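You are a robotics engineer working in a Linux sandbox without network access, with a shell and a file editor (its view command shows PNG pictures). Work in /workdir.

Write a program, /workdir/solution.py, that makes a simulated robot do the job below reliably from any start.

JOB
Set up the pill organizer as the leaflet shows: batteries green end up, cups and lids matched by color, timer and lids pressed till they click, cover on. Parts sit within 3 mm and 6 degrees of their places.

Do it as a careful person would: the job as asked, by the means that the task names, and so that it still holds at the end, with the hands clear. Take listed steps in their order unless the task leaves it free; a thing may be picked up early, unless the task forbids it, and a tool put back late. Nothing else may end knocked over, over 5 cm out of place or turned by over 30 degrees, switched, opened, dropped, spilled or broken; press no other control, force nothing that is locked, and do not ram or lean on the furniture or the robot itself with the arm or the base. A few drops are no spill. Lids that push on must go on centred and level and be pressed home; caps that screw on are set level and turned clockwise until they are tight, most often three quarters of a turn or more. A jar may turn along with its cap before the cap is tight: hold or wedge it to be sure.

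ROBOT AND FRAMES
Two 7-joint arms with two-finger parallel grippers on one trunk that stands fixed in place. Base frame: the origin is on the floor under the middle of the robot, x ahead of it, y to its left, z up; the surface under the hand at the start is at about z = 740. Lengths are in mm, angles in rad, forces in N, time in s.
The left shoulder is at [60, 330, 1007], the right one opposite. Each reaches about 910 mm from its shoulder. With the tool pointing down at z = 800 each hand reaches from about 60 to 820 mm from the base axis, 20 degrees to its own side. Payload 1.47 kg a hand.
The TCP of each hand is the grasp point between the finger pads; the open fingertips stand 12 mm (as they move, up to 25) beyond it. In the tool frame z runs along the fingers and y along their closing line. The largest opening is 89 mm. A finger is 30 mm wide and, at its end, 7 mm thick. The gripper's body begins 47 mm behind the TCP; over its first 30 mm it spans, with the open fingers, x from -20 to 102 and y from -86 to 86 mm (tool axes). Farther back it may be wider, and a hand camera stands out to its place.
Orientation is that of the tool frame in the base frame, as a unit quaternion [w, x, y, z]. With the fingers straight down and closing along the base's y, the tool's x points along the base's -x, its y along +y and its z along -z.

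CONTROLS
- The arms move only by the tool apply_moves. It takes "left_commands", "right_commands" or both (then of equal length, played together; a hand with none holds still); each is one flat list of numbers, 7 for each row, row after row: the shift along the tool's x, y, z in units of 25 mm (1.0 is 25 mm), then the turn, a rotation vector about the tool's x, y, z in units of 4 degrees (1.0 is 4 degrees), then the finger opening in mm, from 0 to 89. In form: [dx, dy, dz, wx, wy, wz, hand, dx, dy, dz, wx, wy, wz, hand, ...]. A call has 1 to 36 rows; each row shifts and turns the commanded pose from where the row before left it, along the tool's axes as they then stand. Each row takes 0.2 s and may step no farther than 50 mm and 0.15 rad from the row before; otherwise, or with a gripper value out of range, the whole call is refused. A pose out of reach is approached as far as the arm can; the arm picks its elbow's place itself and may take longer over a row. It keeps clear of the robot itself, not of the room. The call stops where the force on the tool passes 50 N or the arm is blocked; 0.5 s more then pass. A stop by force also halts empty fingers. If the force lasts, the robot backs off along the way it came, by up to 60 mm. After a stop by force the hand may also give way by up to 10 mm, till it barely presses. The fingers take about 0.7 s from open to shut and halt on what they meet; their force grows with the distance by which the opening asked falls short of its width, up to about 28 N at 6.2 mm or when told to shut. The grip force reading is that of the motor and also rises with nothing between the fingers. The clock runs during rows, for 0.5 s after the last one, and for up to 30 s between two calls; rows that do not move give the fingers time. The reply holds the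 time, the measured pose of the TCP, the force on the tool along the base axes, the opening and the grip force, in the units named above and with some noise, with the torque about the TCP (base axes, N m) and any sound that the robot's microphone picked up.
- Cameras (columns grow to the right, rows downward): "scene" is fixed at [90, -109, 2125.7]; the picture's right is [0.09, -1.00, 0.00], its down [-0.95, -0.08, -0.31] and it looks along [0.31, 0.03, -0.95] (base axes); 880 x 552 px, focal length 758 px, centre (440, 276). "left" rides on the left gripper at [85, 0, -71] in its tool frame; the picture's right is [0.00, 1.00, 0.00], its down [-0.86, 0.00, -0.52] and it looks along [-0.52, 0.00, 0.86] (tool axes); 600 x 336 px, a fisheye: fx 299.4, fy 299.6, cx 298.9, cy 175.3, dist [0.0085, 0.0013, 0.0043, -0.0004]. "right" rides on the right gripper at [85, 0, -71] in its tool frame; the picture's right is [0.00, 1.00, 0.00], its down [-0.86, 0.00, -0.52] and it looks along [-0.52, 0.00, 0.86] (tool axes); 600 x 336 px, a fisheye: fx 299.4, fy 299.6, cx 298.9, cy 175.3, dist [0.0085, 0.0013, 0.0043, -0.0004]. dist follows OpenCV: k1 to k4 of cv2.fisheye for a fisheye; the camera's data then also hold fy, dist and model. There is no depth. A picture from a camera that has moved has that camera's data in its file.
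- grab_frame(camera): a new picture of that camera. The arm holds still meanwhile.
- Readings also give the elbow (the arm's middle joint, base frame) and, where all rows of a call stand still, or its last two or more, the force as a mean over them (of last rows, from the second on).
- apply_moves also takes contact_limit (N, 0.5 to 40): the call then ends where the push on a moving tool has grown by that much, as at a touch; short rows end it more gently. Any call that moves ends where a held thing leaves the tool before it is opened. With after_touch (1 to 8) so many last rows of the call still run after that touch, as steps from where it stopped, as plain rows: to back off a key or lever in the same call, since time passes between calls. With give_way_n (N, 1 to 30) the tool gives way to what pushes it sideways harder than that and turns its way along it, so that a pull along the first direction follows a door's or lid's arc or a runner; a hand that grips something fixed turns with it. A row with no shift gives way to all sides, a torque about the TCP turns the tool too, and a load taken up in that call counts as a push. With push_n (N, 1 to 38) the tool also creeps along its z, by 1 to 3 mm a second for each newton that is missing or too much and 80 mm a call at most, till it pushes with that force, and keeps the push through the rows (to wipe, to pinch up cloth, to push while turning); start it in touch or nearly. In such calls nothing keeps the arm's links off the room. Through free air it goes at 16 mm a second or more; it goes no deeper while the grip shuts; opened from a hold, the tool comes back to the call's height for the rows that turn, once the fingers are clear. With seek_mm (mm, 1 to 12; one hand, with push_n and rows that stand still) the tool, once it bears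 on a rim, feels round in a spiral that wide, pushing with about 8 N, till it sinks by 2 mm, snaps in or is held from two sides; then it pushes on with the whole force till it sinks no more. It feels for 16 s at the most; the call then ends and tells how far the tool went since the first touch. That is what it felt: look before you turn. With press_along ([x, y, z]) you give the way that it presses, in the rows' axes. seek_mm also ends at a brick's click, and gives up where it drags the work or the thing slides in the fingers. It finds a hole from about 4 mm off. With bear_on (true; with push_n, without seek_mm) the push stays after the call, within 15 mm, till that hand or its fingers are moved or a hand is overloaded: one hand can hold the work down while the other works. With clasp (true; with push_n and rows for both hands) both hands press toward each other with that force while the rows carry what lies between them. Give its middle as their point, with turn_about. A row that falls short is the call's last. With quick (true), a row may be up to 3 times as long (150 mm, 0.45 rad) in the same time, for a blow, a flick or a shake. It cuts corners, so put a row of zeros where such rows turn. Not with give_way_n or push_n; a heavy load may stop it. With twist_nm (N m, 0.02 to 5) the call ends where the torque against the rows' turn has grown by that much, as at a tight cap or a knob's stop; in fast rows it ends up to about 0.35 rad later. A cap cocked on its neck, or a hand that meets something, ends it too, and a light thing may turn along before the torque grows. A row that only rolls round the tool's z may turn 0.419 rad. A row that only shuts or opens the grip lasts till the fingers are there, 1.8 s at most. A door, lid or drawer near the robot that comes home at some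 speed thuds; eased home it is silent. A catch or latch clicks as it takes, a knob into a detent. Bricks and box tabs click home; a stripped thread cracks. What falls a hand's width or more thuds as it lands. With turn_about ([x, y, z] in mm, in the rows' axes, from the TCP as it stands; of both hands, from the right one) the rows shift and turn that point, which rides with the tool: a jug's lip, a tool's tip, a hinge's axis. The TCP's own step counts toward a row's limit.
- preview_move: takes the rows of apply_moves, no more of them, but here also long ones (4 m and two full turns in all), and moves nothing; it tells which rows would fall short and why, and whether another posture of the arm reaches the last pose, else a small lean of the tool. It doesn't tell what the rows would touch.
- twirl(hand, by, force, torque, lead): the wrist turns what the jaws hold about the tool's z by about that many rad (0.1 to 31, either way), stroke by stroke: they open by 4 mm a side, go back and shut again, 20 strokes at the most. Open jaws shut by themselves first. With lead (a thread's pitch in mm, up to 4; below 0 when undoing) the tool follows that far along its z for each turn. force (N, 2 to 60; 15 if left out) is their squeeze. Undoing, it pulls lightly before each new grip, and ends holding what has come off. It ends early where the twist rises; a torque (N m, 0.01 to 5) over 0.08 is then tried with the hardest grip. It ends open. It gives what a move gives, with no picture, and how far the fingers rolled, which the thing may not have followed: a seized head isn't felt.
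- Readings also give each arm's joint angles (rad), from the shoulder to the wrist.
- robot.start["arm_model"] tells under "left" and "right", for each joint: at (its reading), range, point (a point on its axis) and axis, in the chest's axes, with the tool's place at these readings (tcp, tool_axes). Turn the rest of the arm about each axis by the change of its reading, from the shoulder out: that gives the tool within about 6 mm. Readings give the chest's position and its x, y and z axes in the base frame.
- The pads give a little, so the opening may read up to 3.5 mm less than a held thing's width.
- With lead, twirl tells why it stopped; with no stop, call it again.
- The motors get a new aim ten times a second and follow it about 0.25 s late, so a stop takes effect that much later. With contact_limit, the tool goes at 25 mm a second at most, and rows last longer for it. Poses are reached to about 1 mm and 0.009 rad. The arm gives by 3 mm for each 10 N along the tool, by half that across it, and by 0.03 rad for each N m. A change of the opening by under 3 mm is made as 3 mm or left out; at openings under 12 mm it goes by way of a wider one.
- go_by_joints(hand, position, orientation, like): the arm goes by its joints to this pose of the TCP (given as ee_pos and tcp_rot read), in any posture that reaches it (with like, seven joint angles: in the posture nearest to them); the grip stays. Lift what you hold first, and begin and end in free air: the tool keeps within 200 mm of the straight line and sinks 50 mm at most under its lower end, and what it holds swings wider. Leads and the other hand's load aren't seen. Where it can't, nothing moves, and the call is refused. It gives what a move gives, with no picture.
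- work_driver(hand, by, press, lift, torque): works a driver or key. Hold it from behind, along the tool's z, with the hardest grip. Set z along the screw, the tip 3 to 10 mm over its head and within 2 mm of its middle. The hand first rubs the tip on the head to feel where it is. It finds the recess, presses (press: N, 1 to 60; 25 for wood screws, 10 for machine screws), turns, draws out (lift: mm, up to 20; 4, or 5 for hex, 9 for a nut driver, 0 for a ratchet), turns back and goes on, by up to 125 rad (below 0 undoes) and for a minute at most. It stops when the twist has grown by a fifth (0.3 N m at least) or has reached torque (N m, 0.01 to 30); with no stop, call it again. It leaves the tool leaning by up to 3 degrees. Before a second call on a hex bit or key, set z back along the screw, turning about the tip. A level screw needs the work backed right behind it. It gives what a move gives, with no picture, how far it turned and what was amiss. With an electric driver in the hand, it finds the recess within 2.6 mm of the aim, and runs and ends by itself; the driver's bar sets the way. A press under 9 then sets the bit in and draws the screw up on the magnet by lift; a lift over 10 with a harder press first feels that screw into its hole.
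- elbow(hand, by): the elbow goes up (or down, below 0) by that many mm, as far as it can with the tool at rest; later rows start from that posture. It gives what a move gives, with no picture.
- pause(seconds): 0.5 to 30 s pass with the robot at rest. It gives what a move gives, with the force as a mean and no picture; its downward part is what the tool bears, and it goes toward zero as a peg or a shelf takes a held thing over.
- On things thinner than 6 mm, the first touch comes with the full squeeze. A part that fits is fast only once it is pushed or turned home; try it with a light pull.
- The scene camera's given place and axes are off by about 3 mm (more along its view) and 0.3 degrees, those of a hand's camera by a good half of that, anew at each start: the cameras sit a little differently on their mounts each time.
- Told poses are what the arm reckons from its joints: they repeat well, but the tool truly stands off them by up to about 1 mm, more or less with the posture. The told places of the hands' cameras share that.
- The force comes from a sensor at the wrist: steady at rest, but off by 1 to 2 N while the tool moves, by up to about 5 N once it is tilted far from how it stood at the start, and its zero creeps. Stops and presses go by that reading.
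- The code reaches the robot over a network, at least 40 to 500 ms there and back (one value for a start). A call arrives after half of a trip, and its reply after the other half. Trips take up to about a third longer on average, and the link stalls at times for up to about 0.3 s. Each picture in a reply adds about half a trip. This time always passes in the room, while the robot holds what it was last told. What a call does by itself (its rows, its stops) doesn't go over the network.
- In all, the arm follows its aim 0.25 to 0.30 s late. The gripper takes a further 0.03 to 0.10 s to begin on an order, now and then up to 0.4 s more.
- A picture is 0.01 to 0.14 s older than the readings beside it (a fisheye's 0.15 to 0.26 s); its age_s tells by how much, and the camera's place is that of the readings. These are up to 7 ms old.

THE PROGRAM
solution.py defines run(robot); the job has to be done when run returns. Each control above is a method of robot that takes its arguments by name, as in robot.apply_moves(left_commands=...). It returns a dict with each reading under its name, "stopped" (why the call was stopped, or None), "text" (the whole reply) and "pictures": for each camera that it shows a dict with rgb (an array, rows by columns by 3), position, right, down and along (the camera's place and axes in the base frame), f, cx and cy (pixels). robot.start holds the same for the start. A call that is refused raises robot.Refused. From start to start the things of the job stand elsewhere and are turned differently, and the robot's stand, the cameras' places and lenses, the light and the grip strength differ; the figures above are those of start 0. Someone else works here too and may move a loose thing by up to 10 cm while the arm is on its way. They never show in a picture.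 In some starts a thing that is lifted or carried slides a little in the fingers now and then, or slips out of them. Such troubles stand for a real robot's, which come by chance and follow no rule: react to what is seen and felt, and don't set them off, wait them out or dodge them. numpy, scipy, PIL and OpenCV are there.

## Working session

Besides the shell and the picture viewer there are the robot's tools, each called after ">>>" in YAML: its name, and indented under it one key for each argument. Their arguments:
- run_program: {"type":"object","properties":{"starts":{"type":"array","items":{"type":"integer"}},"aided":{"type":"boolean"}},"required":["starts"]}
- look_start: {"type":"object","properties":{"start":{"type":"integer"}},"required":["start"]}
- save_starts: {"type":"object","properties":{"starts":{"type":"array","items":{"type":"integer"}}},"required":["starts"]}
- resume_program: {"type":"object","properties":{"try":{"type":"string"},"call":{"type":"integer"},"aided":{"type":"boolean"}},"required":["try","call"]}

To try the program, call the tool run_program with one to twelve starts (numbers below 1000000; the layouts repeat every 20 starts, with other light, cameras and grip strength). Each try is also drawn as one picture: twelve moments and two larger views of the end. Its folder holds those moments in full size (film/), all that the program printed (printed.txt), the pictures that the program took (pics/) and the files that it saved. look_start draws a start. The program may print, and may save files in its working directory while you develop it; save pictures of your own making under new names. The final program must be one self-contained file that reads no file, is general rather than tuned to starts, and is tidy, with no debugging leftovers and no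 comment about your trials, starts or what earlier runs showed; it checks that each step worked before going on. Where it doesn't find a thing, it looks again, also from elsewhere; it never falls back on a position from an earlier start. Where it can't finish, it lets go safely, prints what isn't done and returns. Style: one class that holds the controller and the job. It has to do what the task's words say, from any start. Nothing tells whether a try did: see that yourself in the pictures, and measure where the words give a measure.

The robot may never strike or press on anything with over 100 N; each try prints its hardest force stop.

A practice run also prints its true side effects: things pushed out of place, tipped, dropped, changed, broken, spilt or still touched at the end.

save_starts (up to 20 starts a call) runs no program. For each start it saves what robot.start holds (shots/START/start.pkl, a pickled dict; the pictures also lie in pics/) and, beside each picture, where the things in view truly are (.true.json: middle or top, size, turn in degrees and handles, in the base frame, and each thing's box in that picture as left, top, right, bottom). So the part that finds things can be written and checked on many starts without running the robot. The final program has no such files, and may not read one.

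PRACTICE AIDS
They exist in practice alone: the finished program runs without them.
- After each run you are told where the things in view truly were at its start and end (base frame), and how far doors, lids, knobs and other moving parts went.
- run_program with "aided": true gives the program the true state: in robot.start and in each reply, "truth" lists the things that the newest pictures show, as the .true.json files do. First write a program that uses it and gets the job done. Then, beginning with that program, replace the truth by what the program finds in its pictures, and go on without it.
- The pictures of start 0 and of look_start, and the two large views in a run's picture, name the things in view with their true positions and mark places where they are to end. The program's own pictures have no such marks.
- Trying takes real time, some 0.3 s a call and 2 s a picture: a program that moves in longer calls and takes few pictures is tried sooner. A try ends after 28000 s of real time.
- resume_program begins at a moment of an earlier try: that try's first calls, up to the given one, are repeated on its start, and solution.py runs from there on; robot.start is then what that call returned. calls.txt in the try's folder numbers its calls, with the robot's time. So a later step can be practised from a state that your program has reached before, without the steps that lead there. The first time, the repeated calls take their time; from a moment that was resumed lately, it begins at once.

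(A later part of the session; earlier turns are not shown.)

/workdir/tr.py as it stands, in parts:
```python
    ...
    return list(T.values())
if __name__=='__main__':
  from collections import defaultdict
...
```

View /workdir/v/leaf.png

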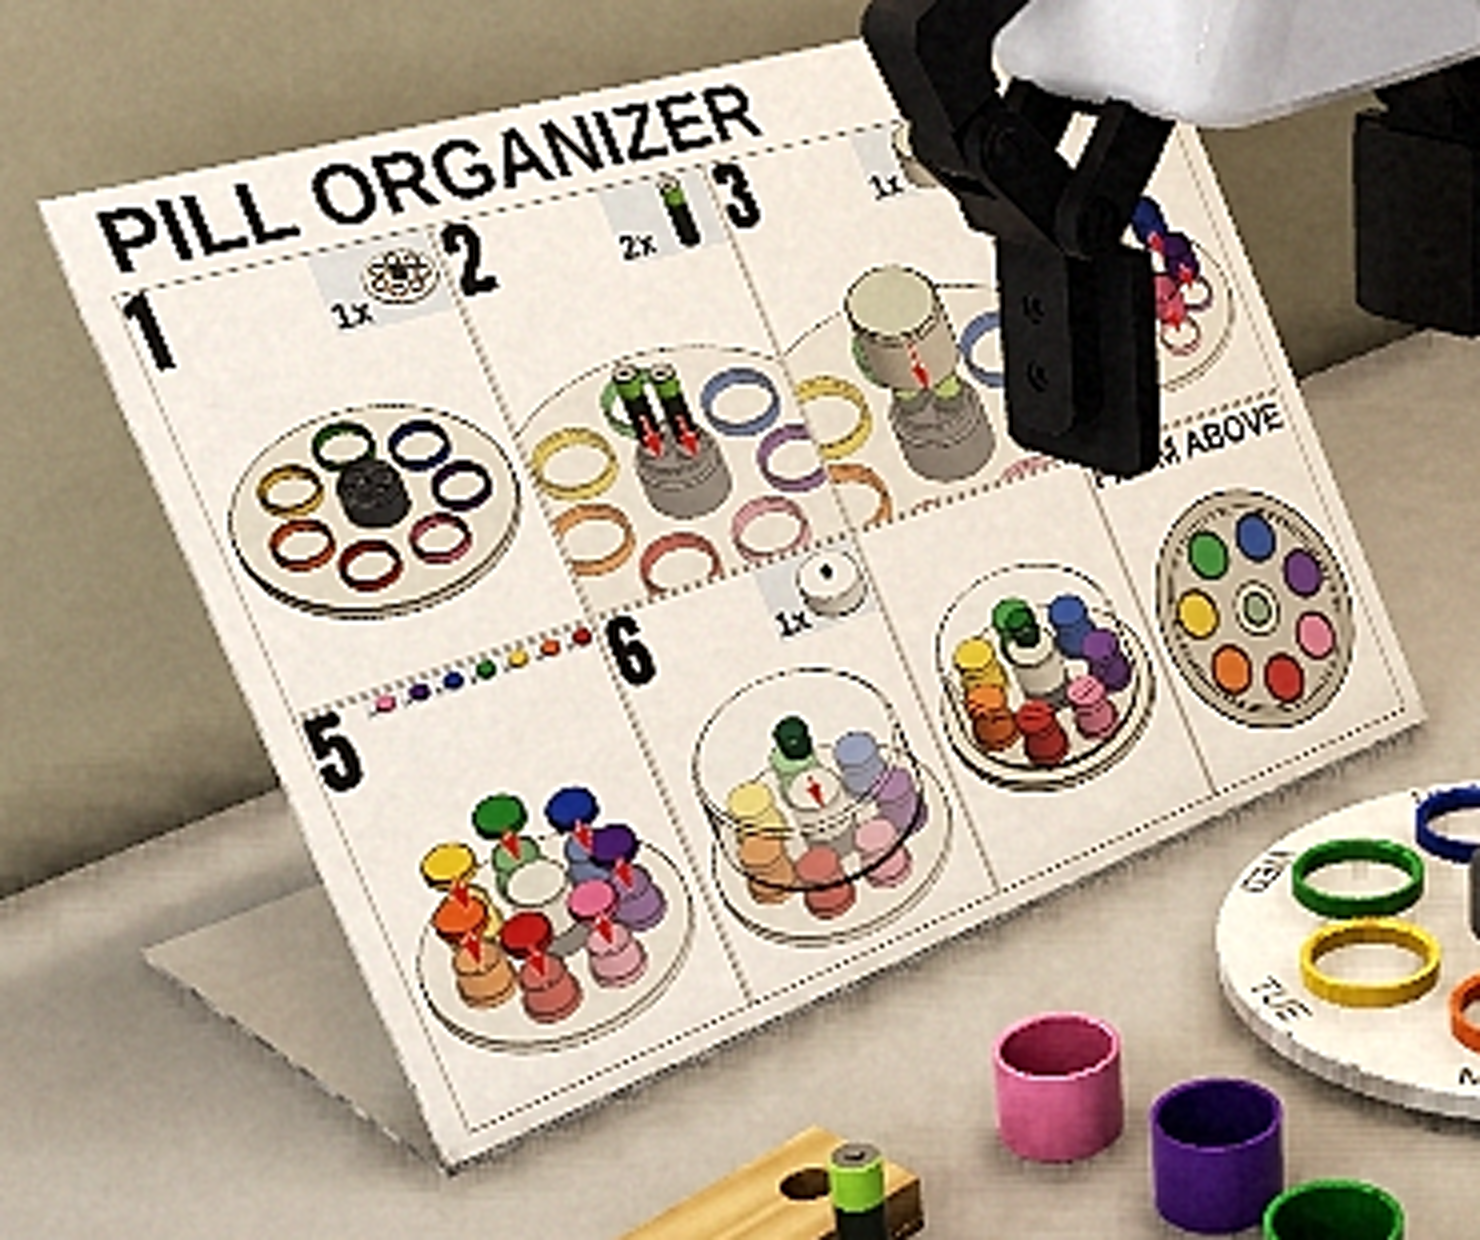

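```bash
cd /workdir; cat > devlib.py <<'E'
import numpy as np, time, pickle
from scipy.spatial.transform import Rotation as Rot
def quat(q): return Rot.from_quat([q[1],q[2],q[3],q[0]]).as_matrix()
def down(psi, tilt=0.0):
    c,s=np.cos(psi),np.sin(psi)
    R=np.array([[c,s,0],[s,-c,0],[0,0,-1.]])
    return R@Rot.from_rotvec([0,tilt,0]).as_matrix()
class D:
    def __init__(s,robot):
        s.r=robot; s.st=robot.start; s.n=0
        s.open={h:s.st[h+'_gripper_width'] for h in ('left','right')}
    def pose(s,h): return np.array(s.st[h+'_ee_pos'],float),quat(s.st[h+'_tcp_rot'])
    def rows(s,p0,R0,p1,R1,w,step=40,via=None):
        rv=Rot.from_matrix(R0.T@R1).as_rotvec()
        n=int(max(1,np.ceil(np.linalg.norm(p1-p0)/step),np.ceil(np.linalg.norm(rv)/0.14)))
        out=[];R=R0
        for i in range(n):
            out+=list(R.T@(p1-p0)/n/25)+list(np.degrees(rv/n)/4)+[w]
            R=R@Rot.from_rotvec(rv/n).as_matrix()
        return out
    def go(s,h,p,R=None,w=None,step=40,still=0,**k):
        p0,R0=s.pose(h)
        if R is None: R=R0
        if w is not None: s.open[h]=w
        rows=s.rows(p0,R0,np.array(p,float),R,s.open[h],step)+([0]*6+[s.open[h]])*still
        t=time.time()
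        s.st=s.r.apply_moves(**{h+'_commands':[float(x) for x in rows]},**k)
        p1,R1=s.pose(h)
        print(h,'go',np.round(p,1),'err',np.round(p1-p,2),'rot',np.round(np.degrees(Rot.from_matrix(R1@R.T).as_rotvec()),2),'w',s.st[h+'_gripper_width'],'gf',s.st[h+'_grip_force'],'F',s.st[h+'_ft_force'],'stop',s.st['stopped'],'t',s.st['time_s'],'real %.1f'%(time.time()-t),list(s.st.get('pictures',{})),'j',s.st[h+'_joint angles'])
        return s.st
    def pic(s,cam,name=None):
        t=time.time()
        r=s.r.grab_frame(camera=cam); s.n+=1
        d=dict(r['pictures'][cam]); d['reply']={k:v for k,v in r.items() if k!='pictures'}
        pickle.dump(d,open(f'{name or s.n}.pkl','wb'))
        print('pic',cam,name,'real %.1f'%(time.time()-t))
        return d
E
cat devlib.py > solution.py; cat >> solution.py <<'E'
def run(robot):
    d=D(robot)
    r=d.go('right',[537,-19,950],down(np.pi))
    print(r['text']); print([k for k in r])
    p=d.pic('right','base_hi'); print(p['reply']['text'])
    d.go('right',[537,-19,850],down(np.pi)); d.pic('right','base_mid')
    d.go('right',[545,-19,815],down(np.pi)); d.pic('right','base_lo')
    d.go('right',[545,-19,830],down(np.pi/2)); d.pic('right','base_lo90')
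    d.go('right',[545,-19,830],down(0.2)); d.pic('right','base_lo0')
    d.go('right',[545,-19,930],down(np.pi/2))
    d.go('right',[630,-490,930],down(np.pi/2)); d.pic('right','timer_hi')
    d.go('right',[600,-490,850],down(np.pi*0.8)); d.pic('right','timer_lo')
    d.go('right',[461,-255,900],down(np.pi*0.8))
    d.go('right',[461,-255,790],down(np.pi*0.8)); d.pic('right','lid_lo')
    d.go('right',[461,-255,900],down(np.pi*0.8),w=40); d.pic('right','w40')
    d.go('right',[461,-255,900],down(np.pi*0.8),w=0,still=3); d.pic('right','w0')
    d.pic('scene','scene')
E
```

```text
(no output)
```

>>> run_program:
  starts: [0]
  aided: true

```text
start 0: the program ran to its end; ended at 29 s after 23 calls; force stops 0; side effects: none; picture: runs/003_start0/film.png
truly, at the start (base frame, mm): pill organizer base middle [537.0, -19.0, 762.0], turned -88.0 degrees; day cup middle [326.0, 151.0, 755.0], turned -83.0 degrees; day cup middle [442.0, 287.0, 755.0], turned -129.0 degrees; day cup middle [440.0, 212.0, 755.0], turned 120.0 degrees; day cup middle [523.0, 279.0, 755.0], turned -108.0 degrees; day cup middle [363.0, 82.0, 755.0], turned -96.0 degrees; day cup middle [500.0, 135.0, 755.0], turned -110.0 degrees; day cup middle [578.0, 140.0, 755.0], turned -95.0 degrees; timer battery middle [558.0, 215.0, 765.0], turned 41.0 degrees; timer battery middle [654.0, 126.0, 765.0], turned 29.0 degrees; dust cover middle [669.0, -332.0, 784.0], turned -100.0 degrees; day lid middle [491.0, -414.0, 747.0], turned 38.0 degrees; day lid middle [599.0, -171.0, 747.0], turned -83.0 degrees; day lid middle [461.0, -255.0, 747.0], turned -134.0 degrees; day lid middle [405.0, -419.0, 747.0], turned -38.0 degrees; day lid middle [484.0, -177.0, 747.0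], turned -59.0 degrees
truly, at the end (base frame, mm): pill organizer base middle [537.0, -19.0, 762.0], turned -88.0 degrees; day cup middle [326.0, 151.0, 755.0], turned -83.0 degrees; day cup middle [442.0, 287.0, 755.0], turned -129.0 degrees; day cup middle [440.0, 212.0, 755.0], turned 120.0 degrees; day cup middle [523.0, 279.0, 755.0], turned -108.0 degrees; day cup middle [363.0, 82.0, 755.0], turned -96.0 degrees; day cup middle [500.0, 135.0, 755.0], turned -110.0 degrees; day cup middle [578.0, 140.0, 755.0], turned -95.0 degrees; timer battery middle [558.0, 215.0, 765.0], turned 41.0 degrees; timer battery middle [654.0, 126.0, 765.0], turned 29.0 degrees; dust cover middle [669.0, -332.0, 784.0], turned -100.0 degrees; day lid middle [491.0, -414.0, 747.0], turned 38.0 degrees; day lid middle [599.0, -171.0, 747.0], turned -83.0 degrees; day lid middle [461.0, -255.0, 747.0], turned -134.0 degrees; day lid middle [405.0, -419.0, 747.0], turned -38.0 degrees; day lid middle [484.0, -177.0, 747.0], turned -59.0 degrees
_gripper_width', 'right_grip_force', 'right_joint angles', 'right_elbow', "right joints allow a turn about the tool's z of", 'chest position', 'chest axes', 'truth', 'pictures']
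pic right base_hi real 1.8
taken
right go [537 -19 850] err [ 0.8 -0.4 -0.5] rot [0. 0. 0.] w 88.8 gf 0.0 F [-0.4, -0.2, 0.5] stop None t 4.4 real 2.2 [] j [0.627, 0.457, -0.056, 1.778, 0.031, 0.906, -2.587]
pic right base_mid real 1.9
right go [545 -19 815] err [-0.2 -0.2 -0.1] rot [0.   0.11 0.  ] w 88.8 gf 0.1 F [-0.1, -0.2, 0.3] stop None t 5.5 real 1.3 [] j [0.648, 0.532, -0.089, 1.772, 0.061, 0.841, -2.611]
pic right base_lo real 2.2
right go [545 -19 830] err [-0.6  0.3  0.6] rot [ 0.    0.   -0.16] w 88.8 gf 0.1 F [-0.1, -0.2, 0.3] stop None t 8.9 real 3.9 [] j [0.887, 0.536, -0.365, 1.758, 0.236, 0.892, -1.152]
pic right base_lo90 real 2.2
right go [545 -19 830] err [ 0.  -0.3 -0.8] rot [-0.11 -0.01 -0.09] w 88.8 gf 0.0 F [-0.5, -0.4, 0.1] stop None t 11.7 real 3.0 [] j [1.08, 0.595, -0.602, 1.749, 0.408, 0.927, 0.108]
pic right base_lo0 real 2.4
right go [545 -19 930] err [ 0.1 -0.2  0.3] rot [0.08 0.08 0.16] w 88.8 gf 0.0 F [-0.4, 0.2, 0.3] stop None t 15.3 real 3.9 [] j [0.902, 0.412, -0.4, 1.641, 0.176, 1.126, -1.119]
right go [ 630 -490  930] err [0.5 0.4 0.2] rot [ 0.32 -0.32  0.32] w 88.8 gf 0.0 F [0.0, 0.1, 0.8] stop None t 18.3 real 3.4 [] j [0.234, 0.522, -0.651, 1.555, 0.34, 1.175, -2.059]
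pic right timer_hi real 2.1
right go [ 600 -490  850] err [-0.8 -0.2 -0.1] rot [-0.18  0.18 -0.25] w 88.8 gf 0.1 F [-0.2, -0.2, 0.3] stop None t 20.8 real 2.5 [] j [0.103, 0.476, -0.445, 1.806, 0.244, 0.916, -2.958]
pic right timer_lo real 1.9
right go [ 461 -255  900] err [ 0.1 -0.4 -0.7] rot [-0.25 -0.04 -0.11] w 88.8 gf 0.0 F [0.0, -0.1, 0.0] stop None t 23.7 real 2.9 [] j [0.504, -0.122, -0.312, 2.375, -0.054, 0.883, -2.283]
right go [ 461 -255  790] err [0.7 0.6 0. ] rot [ 0.18 -0.18 -0.  ] w 88.8 gf 0.0 F [-0.2, 0.0, 0.4] stop None t 25.7 real 2.8 [] j [0.49, 0.136, -0.298, 2.473, 0.082, 0.536, -2.388]
pic right lid_lo real 1.7
right go [ 461 -255  900] err [-0.2  0.4 -0.7] rot [ 0.15 -0.29 -0.  ] w 40.0 gf 0.1 F [-0.2, -0.1, -0.2] stop None t 27.1 real 1.5 [] j [0.483, -0.126, -0.295, 2.381, -0.045, 0.876, -2.293]
pic right w40 real 1.6
right go [ 461 -255  900] err [-0.2  0.1  1.4] rot [ 0.11  0.33 -0.  ] w 0.0 gf 22.2 F [-0.3, -0.1, 0.1] stop None t 28.8 real 1.6 [] j [0.485, -0.122, -0.295, 2.368, -0.042, 0.895, -2.295]
pic right w0 real 2.0
pic scene scene real 1.2
```

```bash
cd /workdir; ls runs/003_start0 runs/003_start0/*/; head -40 runs/003_start0/printed.txt | cut -c1-600; cat runs/003_start0/calls.txt | head -8
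```

```text
runs/003_start0:
base_hi.pkl
base_lo.pkl
base_lo0.pkl
base_lo90.pkl
base_mid.pkl
calls.txt
film
film.png
lid_lo.pkl
pics
printed.txt
scene.pkl
solution.py
timer_hi.pkl
timer_lo.pkl
w0.pkl
w40.pkl

runs/003_start0/film/:
00_0s.png
01_6s.png
02_6s.png
03_12s.png
04_18s.png
05_18s.png
06_24s.png
07_24s.png
08_29s.png
09_29s.png
10_29s.png
11_29s.png

runs/003_start0/pics/:
000_left.json
000_left.png
000_right.json
000_right.png
000_scene.json
000_scene.png
002_right.json
002_right.png
004_right.json
004_right.png
007_right.json
007_right.png
009_right.json
009_right.png
012_right.json
012_right.png
016_right.json
016_right.png
018_right.json
018_right.png
022_right.json
022_right.png
024_right.json
024_right.png
027_right.json
027_right.png
028_scene.json
028_scene.png
right go [537 -19 950] err [-0.4  0.3  1. ] rot [0. 0. 0.] w 88.8 gf 0.0 F [-0.3, -0.3, 0.4] stop None t 2.2 real 2.2 [] j [0.648, 0.347, -0.082, 1.641, 0.03, 1.155, -2.583]
time_s: 2.2
left_ee_pos: [477.3, 240.3, 1014.3]
left_tcp_rot: [0.001, 0.0, 1.0, 0.0]
left_ft_force: [0.0, 0.0, 0.1]
left_ft_torque: [0.0, 0.0, 0.0]
left_gripper_width: 88.8
left_grip_force: 0.2
left_joint angles: [1.564, -0.504, -1.133, 2.065, -0.468, 1.332, -2.539]
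left_elbow: [107.2, 451.9, 1273.9]
right_ee_pos: [536.6, -18.7, 951.0]
right_tcp_rot: [0.0, 0.0, 1.0, 0.0]
right_ft_force: [-0.3, -0.3, 0.4]
right_ft_torque: [0.04, -0.05, -0.01]
right_gripper_width: 88.8
right_grip_force: 0.0
right_joint angles: [0.648, 0.347, -0.082, 1.641, 0.03, 1.155, -2.583]
right_elbow: [181.0, -243.9, 1265.0]
right joints allow a turn about the tool's z of: [6.109, -0.524]
chest position: [0.1, 0.2, 1007.0]
chest axes: [[1.0, 0.0, 0.0], [0.0, 1.0, 0.0], [0.0, 0.0, 1.0]]
['stopped', 'text', 'time_s', 'left_ee_pos', 'left_tcp_rot', 'left_ft_force', 'left_ft_torque', 'left_gripper_width', 'left_grip_force', 'left_joint angles', 'left_elbow', 'right_ee_pos', 'right_tcp_rot', 'right_ft_force', 'right_ft_torque', 'right_gripper_width', 'right_grip_force', 'right_joint angles', 'right_elbow', "right joints allow a turn about the tool's z of", 'chest position', 'chest axes', 'truth', 'pictures']
pic right base_hi real 1.8
taken
right go [537 -19 850] err [ 0.8 -0.4 -0.5] rot [0. 0. 0.] w 88.8 gf 0.0 F [-0.4, -0.2, 0.5] stop None t 4.4 real 2.2 [] j [0.627, 0.457, -0.056, 1.778, 0.031, 0.906, -2.587]
pic right base_mid real 1.9
right go [545 -19 815] err [-0.2 -0.2 -0.1] rot [0.   0.11 0.  ] w 88.8 gf 0.1 F [-0.1, -0.2, 0.3] stop None t 5.5 real 1.3 [] j [0.648, 0.532, -0.089, 1.772, 0.061, 0.841, -2.611]
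pic right base_lo real 2.2
right go [545 -19 830] err [-0.6  0.3  0.6] rot [ 0.    0.   -0.16] w 88.8 gf 0.1 F [-0.1, -0.2, 0.3] stop None t 8.9 real 3.9 [] j [0.887, 0.536, -0.365, 1.758, 0.236, 0.892, -1.152]
pic right base_lo90 real 2.2
right go [545 -19 830] err [ 0.  -0.3 -0.8] rot [-0.11 -0.01 -0.09] w 88.8 gf 0.0 F [-0.5, -0.4, 0.1] stop None t 11.7 real 3.0 [] j [1.08, 0.595, -0.602, 1.749, 0.408, 0.927, 0.108]
pic right base_lo0 real 2.4
right go [545 -19 930] err [ 0.1 -0.2  0.3] rot [0.08 0.08 0.16] w 88.8 gf 0.0 F [-0.4, 0.2, 0.3] stop None t 15.3 real 3.9 [] j [0.902, 0.412, -0.4, 1.641, 0.176, 1.126, -1.119]
right go [ 630 -490  930] err [0.5 0.4 0.2] rot [ 0.32 -0.32  0.32] w 88.8 gf 0.0 F [0.0, 0.1, 0.8] stop None t 18.3 real 3.4 [] j [0.234, 0.522, -0.651, 1.555, 0.34, 1.175, -2.059]
pic right timer_hi real 2.1
right go [ 600 -490  850] err [-0.8 -0.2 -0.1] rot [-0.18  0.18 -0.25] w 88.8 gf 0.1 F [-0.2, -0.2, 0.3] stop None t 20.8 real 2.5 [] j [0.103, 0.476, -0.445, 1.806, 0.244, 0.916, -2.958]
pic right timer_lo real 1.9
right go [ 461 -255  900] err [ 0.1 -0.4 -0.7] rot [-0.25 -0.04 -0.11] w 88.8 gf 0.0 F [0.0, -0.1, 0.0] stop None t 23.7 real 2.9 [] j [0.504, -0.122, -0.312, 2.375, -0.054, 0.883, -2.283]
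right go [ 461 -255  790] err [0.7 0.6 0. ] rot [ 0.18 -0.18 -0.  ] w 88.8 gf 0.0 F [-0.2, 0.0, 0.4] stop None t 25.7 real 2.8 [] j [0.49, 0.136, -0.298, 2.473, 0.082, 0.536, -2.388]
pic right lid_lo real 1.7
1 2.2 s apply_moves
2 2.3 s grab_frame
3 4.4 s apply_moves
4 4.5 s grab_frame
5 5.5 s apply_moves
6 5.6 s grab_frame
7 8.9 s apply_moves
8 9.0 s grab_frame
```

```bash
cd /workdir; cat > show.py <<'E'
import sys,pickle,cv2,numpy as np
def load(f):
    if f.endswith('.pkl'): return pickle.load(open(f,'rb'))['rgb'][:,:,::-1]
    return cv2.imread(f)
if __name__=='__main__':
    out=sys.argv[1]; cols=int(sys.argv[2]); sc=float(sys.argv[3]); fs=sys.argv[4:]
    ims=[]
    for f in fs:
        im=cv2.resize(np.ascontiguousarray(load(f)),None,fx=sc,fy=sc,interpolation=cv2.INTER_CUBIC if sc>1 else cv2.INTER_AREA)
        cv2.putText(im,f.split('/')[-1],(5,15),0,0.5,(255,0,255),1); ims.append(im)
    h=max(i.shape[0] for i in ims); w=max(i.shape[1] for i in ims)
    ims=[cv2.copyMakeBorder(i,0,h-i.shape[0],0,w-i.shape[1],0) for i in ims]
    while len(ims)%cols: ims.append(ims[0]*0)
    cv2.imwrite(out,np.vstack([np.hstack(ims[i:i+cols]) for i in range(0,len(ims),cols)]))
E
R=runs/003_start0; python3 show.py v/a.png 2 1.5 $R/{base_mid,base_lo,base_lo90,base_lo0}.pkl; python3 show.py v/b.png 2 1.5 $R/{timer_hi,timer_lo,lid_lo,w0}.pkl
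```

```text
(no output)
```

View /workdir/v/a.png

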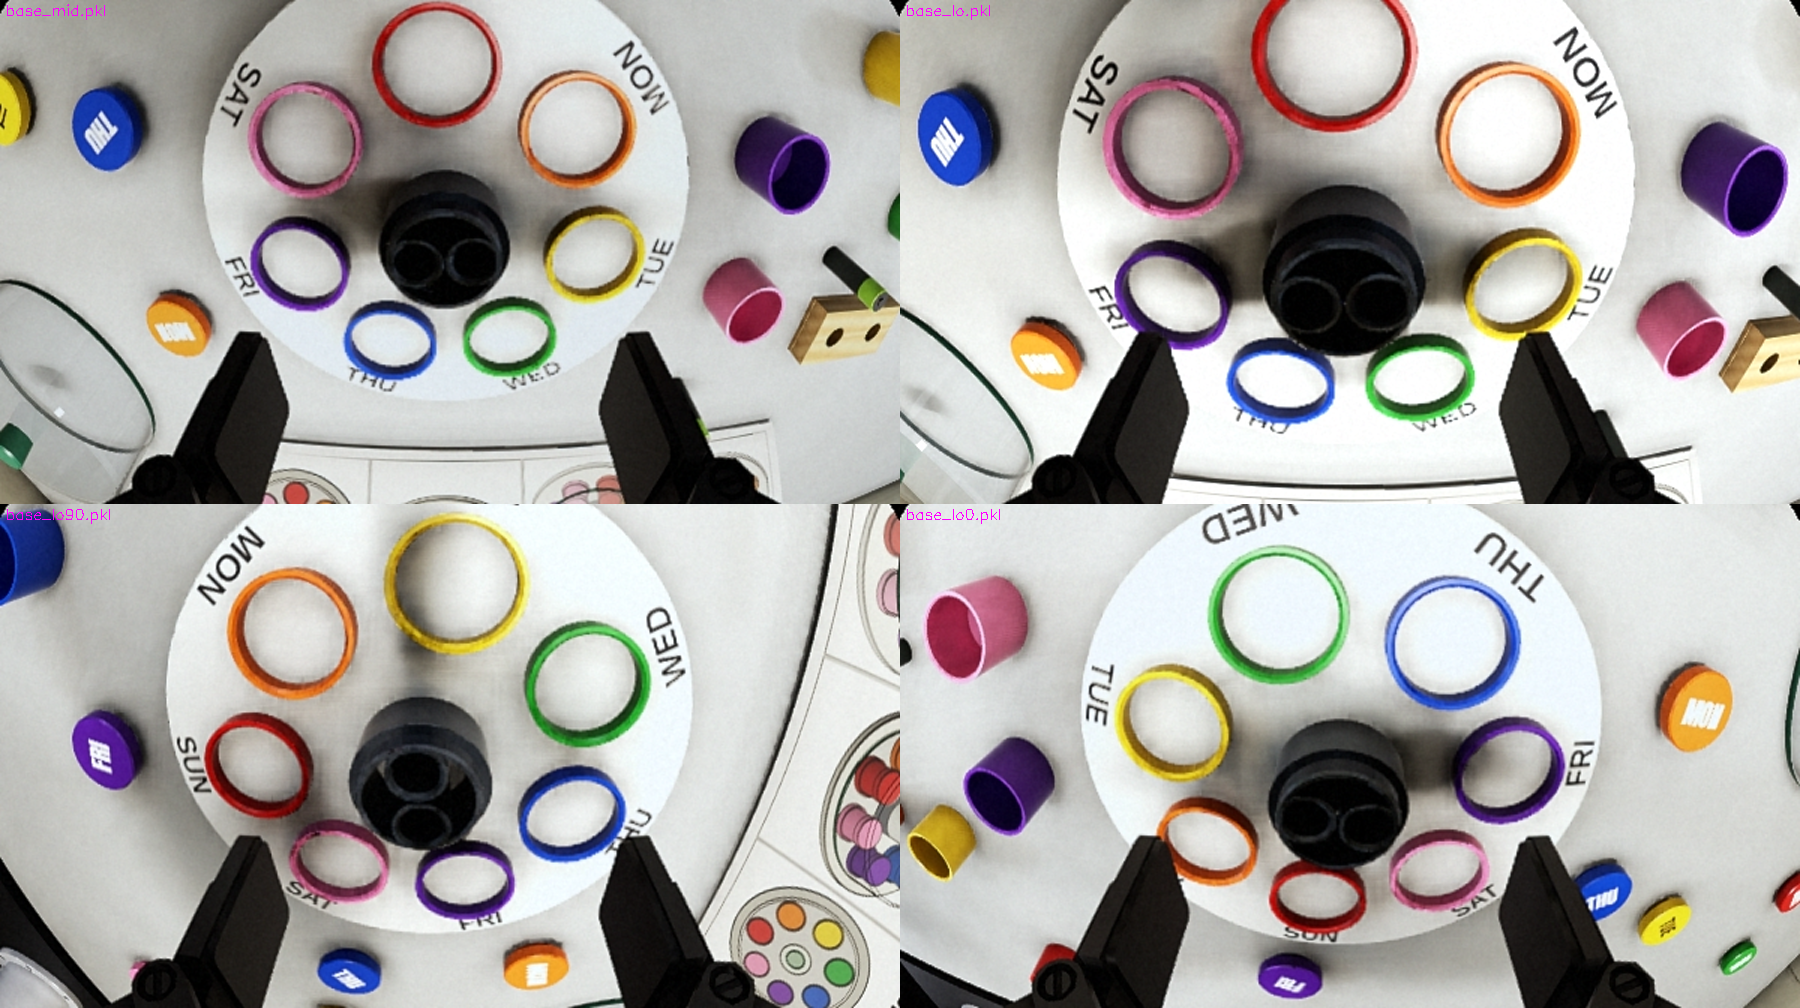

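View /workdir/v/b.png

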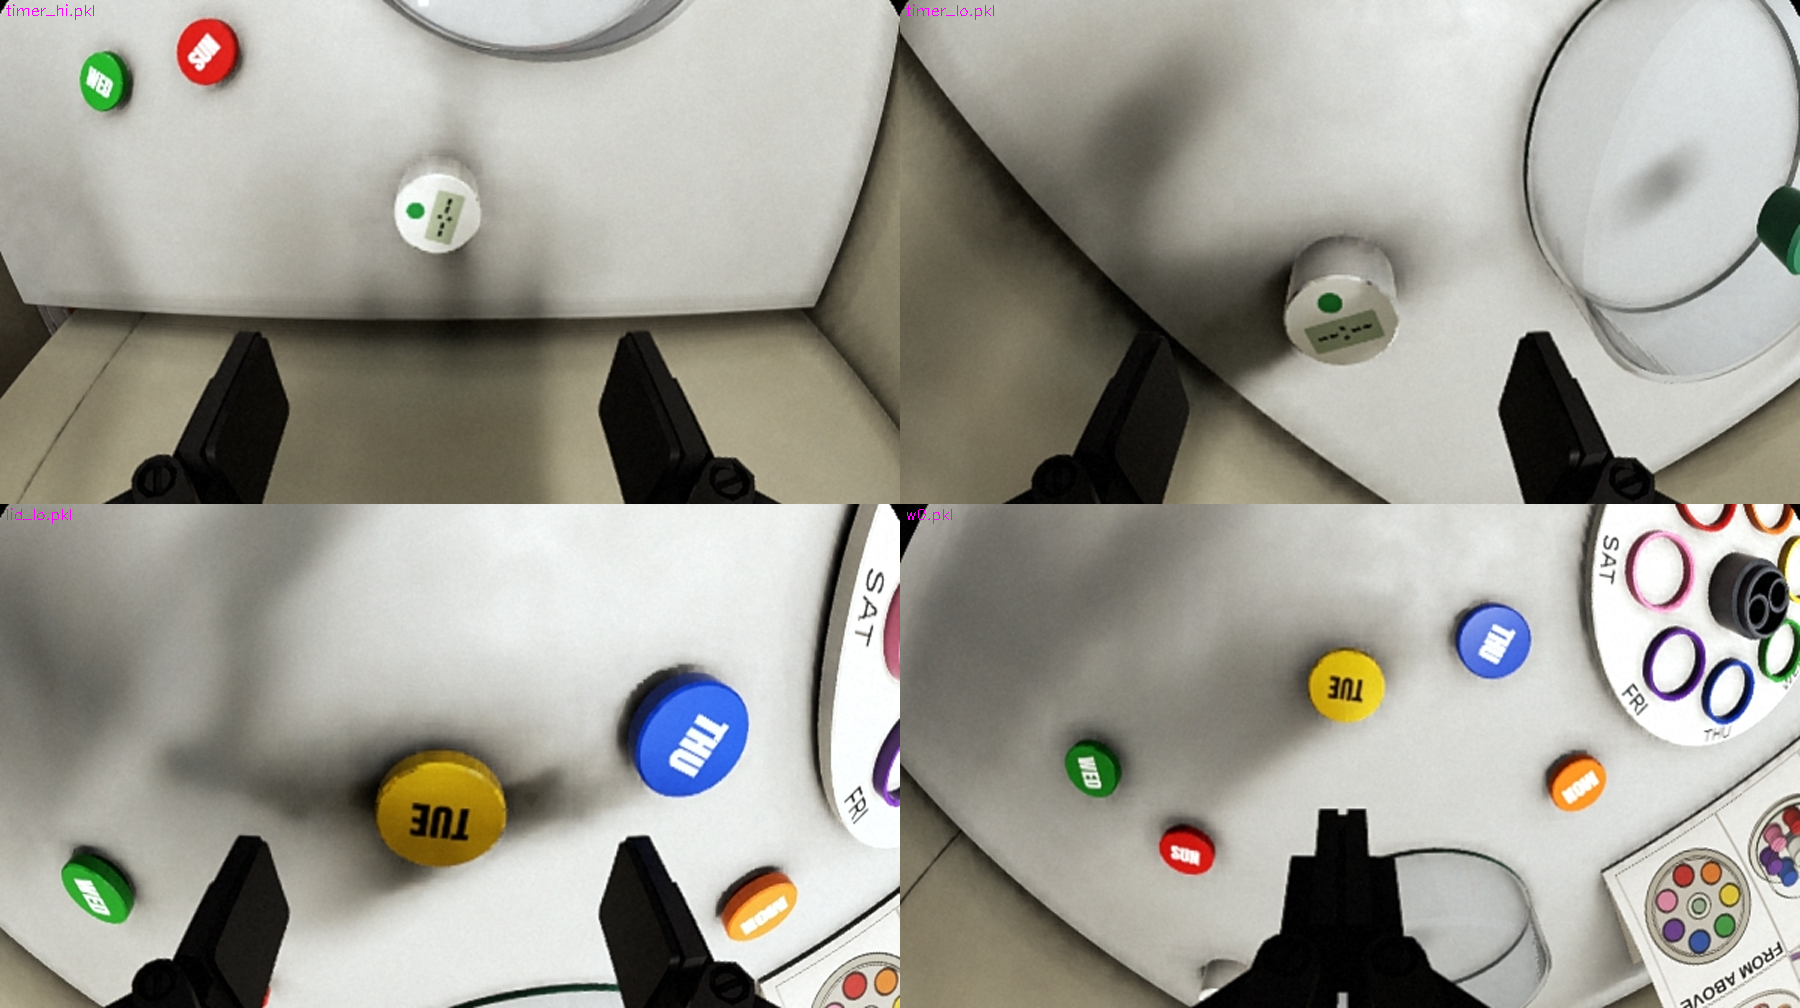

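```bash
cd /workdir; cat > cam.py <<'E'
import numpy as np, cv2, pickle, json
class Cam:
    def __init__(s,d):
        s.rgb=np.asarray(d['rgb']); s.p=np.array(d['position'],float)
        M=np.array([d['right'],d['down'],d['along']],float)
        U,_,V=np.linalg.svd(M); s.R=U@V
        s.f=np.array([d['f'],d.get('fy',d['f'])]); s.c=np.array([d['cx'],d['cy']])
        s.k=np.array(d['dist']) if 'dist' in d else None
        s.d=d
    def proj(s,P):
        q=(np.asarray(P,float)-s.p)@s.R.T
        if s.k is None: return q[...,:2]/q[...,2:]*s.f+s.c
        r=np.hypot(q[...,0],q[...,1])+1e-9; t=np.arctan2(r,q[...,2]); t2=t*t
        td=t*(1+t2*(s.k[0]+t2*(s.k[1]+t2*(s.k[2]+t2*s.k[3]))))
        return q[...,:2]*(td/r)[...,None]*s.f+s.c
    def ray(s,uv):
        m=(np.asarray(uv,float)-s.c)/s.f
        if s.k is None: v=np.concatenate([m,np.ones_like(m[...,:1])],-1)
        else:
            td=np.hypot(m[...,0],m[...,1])+1e-9; t=td.copy()
            for _ in range(6):
                t2=t*t; t=td/(1+t2*(s.k[0]+t2*(s.k[1]+t2*(s.k[2]+t2*s.k[3]))))
            v=np.concatenate([m*(np.sin(t)/td)[...,None],np.cos(t)[...,None]],-1)
        return v@s.R
    def hit(s,uv,z):
        v=s.ray(uv); return s.p+v*((z-s.p[2])/v[...,2])[...,None]
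    def ortho(s,c,z,half,res):
        g=np.arange(-half,half+1e-6,res)
        X,Y=np.meshgrid(c[0]-g,c[1]-g,indexing='ij')
        uv=s.proj(np.stack([X,Y,np.full_like(X,z)],-1)).astype(np.float32)
        return cv2.remap(s.rgb,uv[...,0],uv[...,1],cv2.INTER_CUBIC)
def load(f):
    if f.endswith('.pkl'): return Cam(pickle.load(open(f,'rb')))
    d=json.load(open(f[:-4]+'.json')); d['rgb']=cv2.imread(f)[:,:,::-1].copy(); return Cam(d)
def circ(c,r,z,n=90):
    a=np.linspace(0,2*np.pi,n,endpoint=False)
    return np.stack([c[0]+r*np.cos(a),c[1]+r*np.sin(a),np.full(n,float(z))],-1)
def overlay(cam,circles,centre,half=80,sc=5,gamma=1.0):
    uv0=cam.proj(np.array(centre,float)); x0,y0=int(uv0[0]-half),int(uv0[1]-half)
    M=np.array([[sc,0,-x0*sc],[0,sc,-y0*sc]],float)
    im=(255*(cam.rgb[:,:,::-1]/255.)**gamma).astype(np.uint8)
    im=cv2.warpAffine(im,M,(2*half*sc,2*half*sc),flags=cv2.INTER_CUBIC)
    for P,col in circles:
        for u in (cam.proj(P)-[x0,y0])*sc: cv2.circle(im,(int(round(u[0])),int(round(u[1]))),1,col,-1)
    return im
E
python3 - <<'E'
from cam import *
R='runs/003_start0/'
ims=[]
for n in ['base_mid','base_lo','base_lo90','base_lo0']:
    c=load(R+n+'.pkl')
    im=c.ortho([537,-19],784,35,0.15)[:,:,::-1]
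    ims.append((255*np.clip(im/120.,0,1)**0.6).astype(np.uint8))
ims2=[]
for n in ['base_mid','base_lo','base_lo90','base_lo0']:
    c=load(R+n+'.pkl')
    ims2.append(c.ortho([537,-19],754,35/0.15*0.5,0.5)[:,:,::-1])
cv2.imwrite('v/a.png',np.vstack([np.hstack(ims),np.hstack(ims2)]))
E
```

```text
(no output)
```

View /workdir/v/a.png

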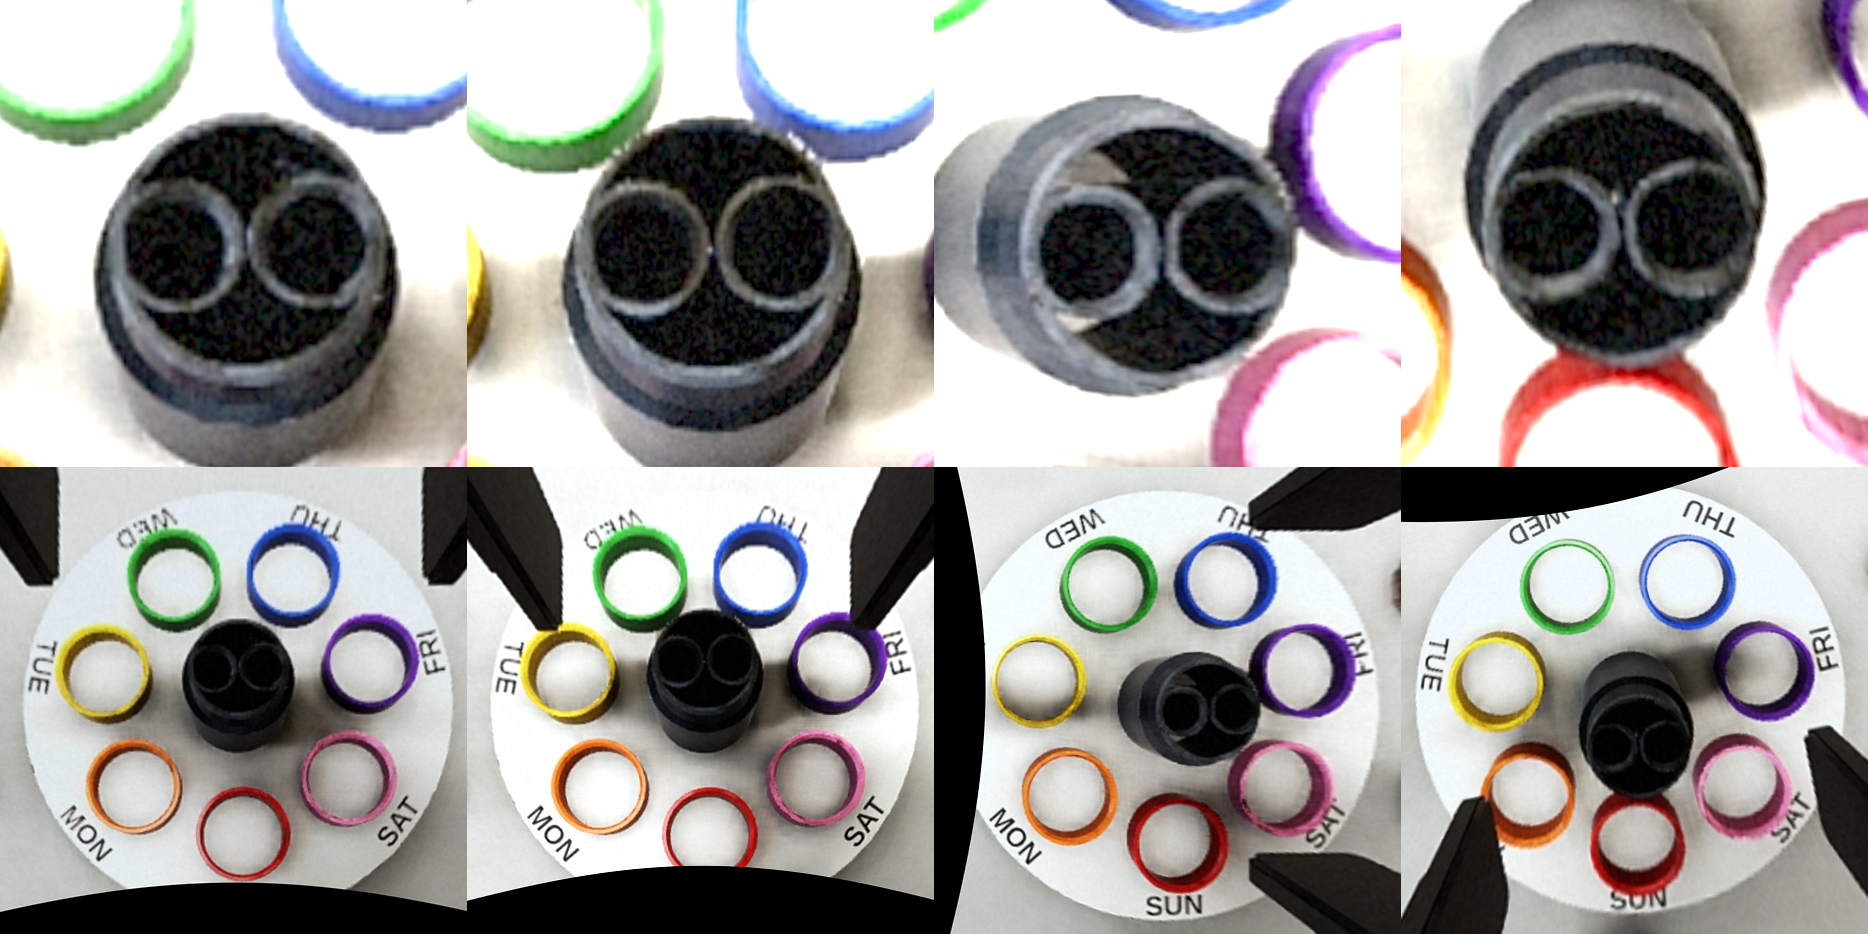

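```bash
cd /workdir; cat > fit.py <<'E'
from cam import *
from scipy.spatial.transform import Rotation as Rot
from scipy.optimize import least_squares
import copy
# parts: rows (x,y,r_out,r_in,z0,z1)
def cast(o,d,parts):
    """index of first part hit, t"""
    P=np.asarray(parts,float)
    ox=o[0]-P[:,0]; oy=o[1]-P[:,1]
    dx,dy,dz=d[:,0:1],d[:,1:2],d[:,2:3]
    a=dx*dx+dy*dy+1e-12; b=(dx*ox+dy*oy)/a; c=(ox*ox+oy*oy)/a
    def span(r):
        q=b*b-c+r*r/a; s=np.sqrt(np.maximum(q,0)); return -b-s,-b+s,q>0
    t0,t1,ok=span(P[:,2]); u0,u1,oki=span(P[:,3])
    za=(P[:,5]-o[2])/dz; zb=(P[:,4]-o[2])/dz
    lo=np.maximum(t0,np.minimum(za,zb)); hi=np.minimum(t1,np.maximum(za,zb))
    inside=oki&(lo>u0)&(lo<u1)
    lo=np.where(inside,u1,lo)
    t=np.where(ok&(lo<hi)&(lo>0),lo,np.inf)
    i=t.argmin(1); tm=t.min(1)
    return np.where(np.isfinite(tm),i,-1),tm
def edges(cam,parts,use,n=72):
    """returns list (part, which radius idx, z idx, angle)"""
    out=[]
    a=np.linspace(0,2*np.pi,n,endpoint=False)
    for k in use:
        for ri in (2,3):
            if parts[k][ri]<=0: continue
            for zi in (4,5):
                out+= [(k,ri,zi,x) for x in a]
    E=np.array(out); K=E[:,0].astype(int); RI=E[:,1].astype(int); ZI=E[:,2].astype(int); A=E[:,3]
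    def pts(parts,A=A,K=K,RI=RI,ZI=ZI):
        P=np.asarray(parts,float); r=P[K,RI]
        return np.stack([P[K,0]+r*np.cos(A),P[K,1]+r*np.sin(A),P[K,ZI]],-1)
    uv=cam.proj(pts(parts)); t=cam.proj(pts(parts,A+0.01))-uv
    nn=np.stack([t[:,1],-t[:,0]],-1); nn/=np.linalg.norm(nn,axis=1,keepdims=True)
    ids=[cast(cam.p,cam.ray(uv+s*nn),parts)[0] for s in (-2.5,-0.1,0.1,2.5)]
    ok=(ids[0]==ids[1])&(ids[2]==ids[3])&(ids[1]!=ids[2])&((ids[1]==K)|(ids[2]==K))
    H,W=cam.rgb.shape[:2]
    ok&=(uv[:,0]>6)&(uv[:,0]<W-7)&(uv[:,1]>6)&(uv[:,1]<H-7)
    return (lambda parts:pts(parts,A[ok],K[ok],RI[ok],ZI[ok])),uv[ok],nn[ok],K[ok]
def measure(cam,uv,nn,reach=3.0):
    s=np.arange(-reach-1,reach+1.01,0.25)
    q=(uv[:,None]+nn[:,None]*s[None,:,None]).astype(np.float32)
    pr=cv2.remap(cam.rgb.astype(np.float32),q[...,0],q[...,1],cv2.INTER_LINEAR)
    g=pr[:,8:]-pr[:,:-8]; m=np.linalg.norm(g,axis=2); ss=s[4:-4]
    k=m.argmax(1); top=m.max(1)
    w=np.maximum(m-0.6*top[:,None],0)*(np.abs(ss[None]-ss[k][:,None])<1.6)
    off=(w*ss).sum(1)/(w.sum(1)+1e-9)
    return off,top
def quat(q): return Rot.from_quat([q[1],q[2],q[3],q[0]]).as_matrix()
def moved(cam,m):
    c=copy.copy(cam); c.p=cam.p+cam.R.T@m[:3]; c.R=Rot.from_rotvec(m[3:]).as_matrix()@cam.R; return c
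E
python3 - <<'E'
from fit import *
R='runs/003_start0/'
cams=[load(R+n+'.pkl') for n in ['base_hi','base_mid','base_lo','base_lo90','base_lo0','w0']]
names='x y yaw Rr ro ri zp zr Rp rpost zsh rsp ztop'.split()
x0=np.array([537,-19,np.radians(182),66,23,20,750,757,108,24,776,20.5,784]+[0]*6,float)
def model(x):
    P=[]
    for k in range(7):
        a=x[2]-k*2*np.pi/7; P.append([x[0]+x[3]*np.cos(a),x[1]+x[3]*np.sin(a),x[4],x[5],x[6],x[7]])
    P+=[[x[0],x[1],x[8],0,740,x[6]],[x[0],x[1],x[9],0,x[6],x[10]],[x[0],x[1],x[11],0,x[10],x[12]]]
    return np.array(P)
x=x0.copy()
for it,reach in enumerate([7,6,5,4,3,2,2,2]):
    obs=[]
    for c in cams:
        cc=moved(c,x[-6:]); f,uv,nn,K=edges(cc,model(x),range(10))
        off,top=measure(cc,uv,nn,reach); obs.append((c,f,uv+nn*off[:,None],nn,np.minimum(top/60,1)))
    def res(x):
        r=[((moved(c,x[-6:]).proj(f(model(x)))-uv)*nn).sum(1)*w for c,f,uv,nn,w in obs]
        return np.concatenate(r+[(x[3:13]-x0[3:13])*(30 if it<3 else 0.01)])
    s=least_squares(res,x,loss='cauchy',f_scale=0.5,x_scale='jac'); x=s.x
    print(dict(zip(names,np.round(x,2).tolist())),np.round(x[-6:-3],2),np.round(np.degrees(x[-3:]),2),np.median(np.abs(s.fun)),len(s.fun))
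print(np.degrees(x[2]))
np.save('v/m0r.npy',x[-6:])
E
```

```text
{'x': 536.45, 'y': -19.17, 'yaw': 3.18, 'Rr': 65.92, 'ro': 22.31, 'ri': 19.45, 'zp': 754.85, 'zr': 761.4, 'Rp': 107.11, 'rpost': 24.32, 'zsh': 776.0, 'rsp': 20.51, 'ztop': 784.0} [1.56 0.42 0.14] [ 0.32 -0.08 -0.07] 0.5545140709533645 6484
{'x': 536.43, 'y': -19.18, 'yaw': 3.18, 'Rr': 65.95, 'ro': 22.37, 'ri': 19.58, 'zp': 755.1, 'zr': 762.03, 'Rp': 107.14, 'rpost': 24.4, 'zsh': 776.0, 'rsp': 20.89, 'ztop': 784.0} [ 1.65  0.58 -0.11] [ 0.32 -0.06 -0.06] 0.45465630559904435 6529
{'x': 536.43, 'y': -19.18, 'yaw': 3.18, 'Rr': 65.94, 'ro': 22.38, 'ri': 19.58, 'zp': 755.03, 'zr': 762.01, 'Rp': 107.15, 'rpost': 24.4, 'zsh': 776.01, 'rsp': 20.85, 'ztop': 784.0} [ 1.66  0.52 -0.05] [ 0.32 -0.06 -0.06] 0.387577594798573 6492
{'x': 536.43, 'y': -19.18, 'yaw': 3.18, 'Rr': 65.91, 'ro': 22.38, 'ri': 19.56, 'zp': 756.75, 'zr': 763.7, 'Rp': 107.11, 'rpost': 24.31, 'zsh': 778.75, 'rsp': 21.06, 'ztop': 785.27} [ 1.58  1.37 -1.44] [ 0.34 -0.08 -0.05] 0.33383003395665134 6492
{'x': 536.43, 'y': -19.17, 'yaw': 3.18, 'Rr': 65.9, 'ro': 22.38, 'ri': 19.55, 'zp': 757.03, 'zr': 763.99, 'Rp': 107.09, 'rpost': 24.3, 'zsh': 779.07, 'rsp': 21.03, 'ztop': 785.59} [ 1.53  1.52 -1.63] [ 0.33 -0.1  -0.05] 0.29799578733730697 6479
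{'x': 536.45, 'y': -19.16, 'yaw': 3.18, 'Rr': 65.89, 'ro': 22.41, 'ri': 19.53, 'zp': 759.16, 'zr': 766.1, 'Rp': 107.06, 'rpost': 24.31, 'zsh': 781.1, 'rsp': 20.95, 'ztop': 787.82} [ 1.49  2.63 -3.41] [ 0.33 -0.11 -0.05] 0.2729977696198496 6484
{'x': 536.45, 'y': -19.16, 'yaw': 3.18, 'Rr': 65.89, 'ro': 22.41, 'ri': 19.53, 'zp': 759.9, 'zr': 766.83, 'Rp': 107.06, 'rpost': 24.31, 'zsh': 781.84, 'rsp': 20.95, 'ztop': 788.53} [ 1.49  3.01 -4.04] [ 0.33 -0.11 -0.05] 0.2730366387578438 6484
{'x': 536.45, 'y': -19.16, 'yaw': 3.18, 'Rr': 65.89, 'ro': 22.41, 'ri': 19.53, 'zp': 760.2, 'zr': 767.13, 'Rp': 107.06, 'rpost': 24.31, 'zsh': 782.14, 'rsp': 20.95, 'ztop': 788.85} [ 1.48  3.16 -4.3 ] [ 0.33 -0.11 -0.05] 0.2732472704492448 6488
182.16582866326763
```

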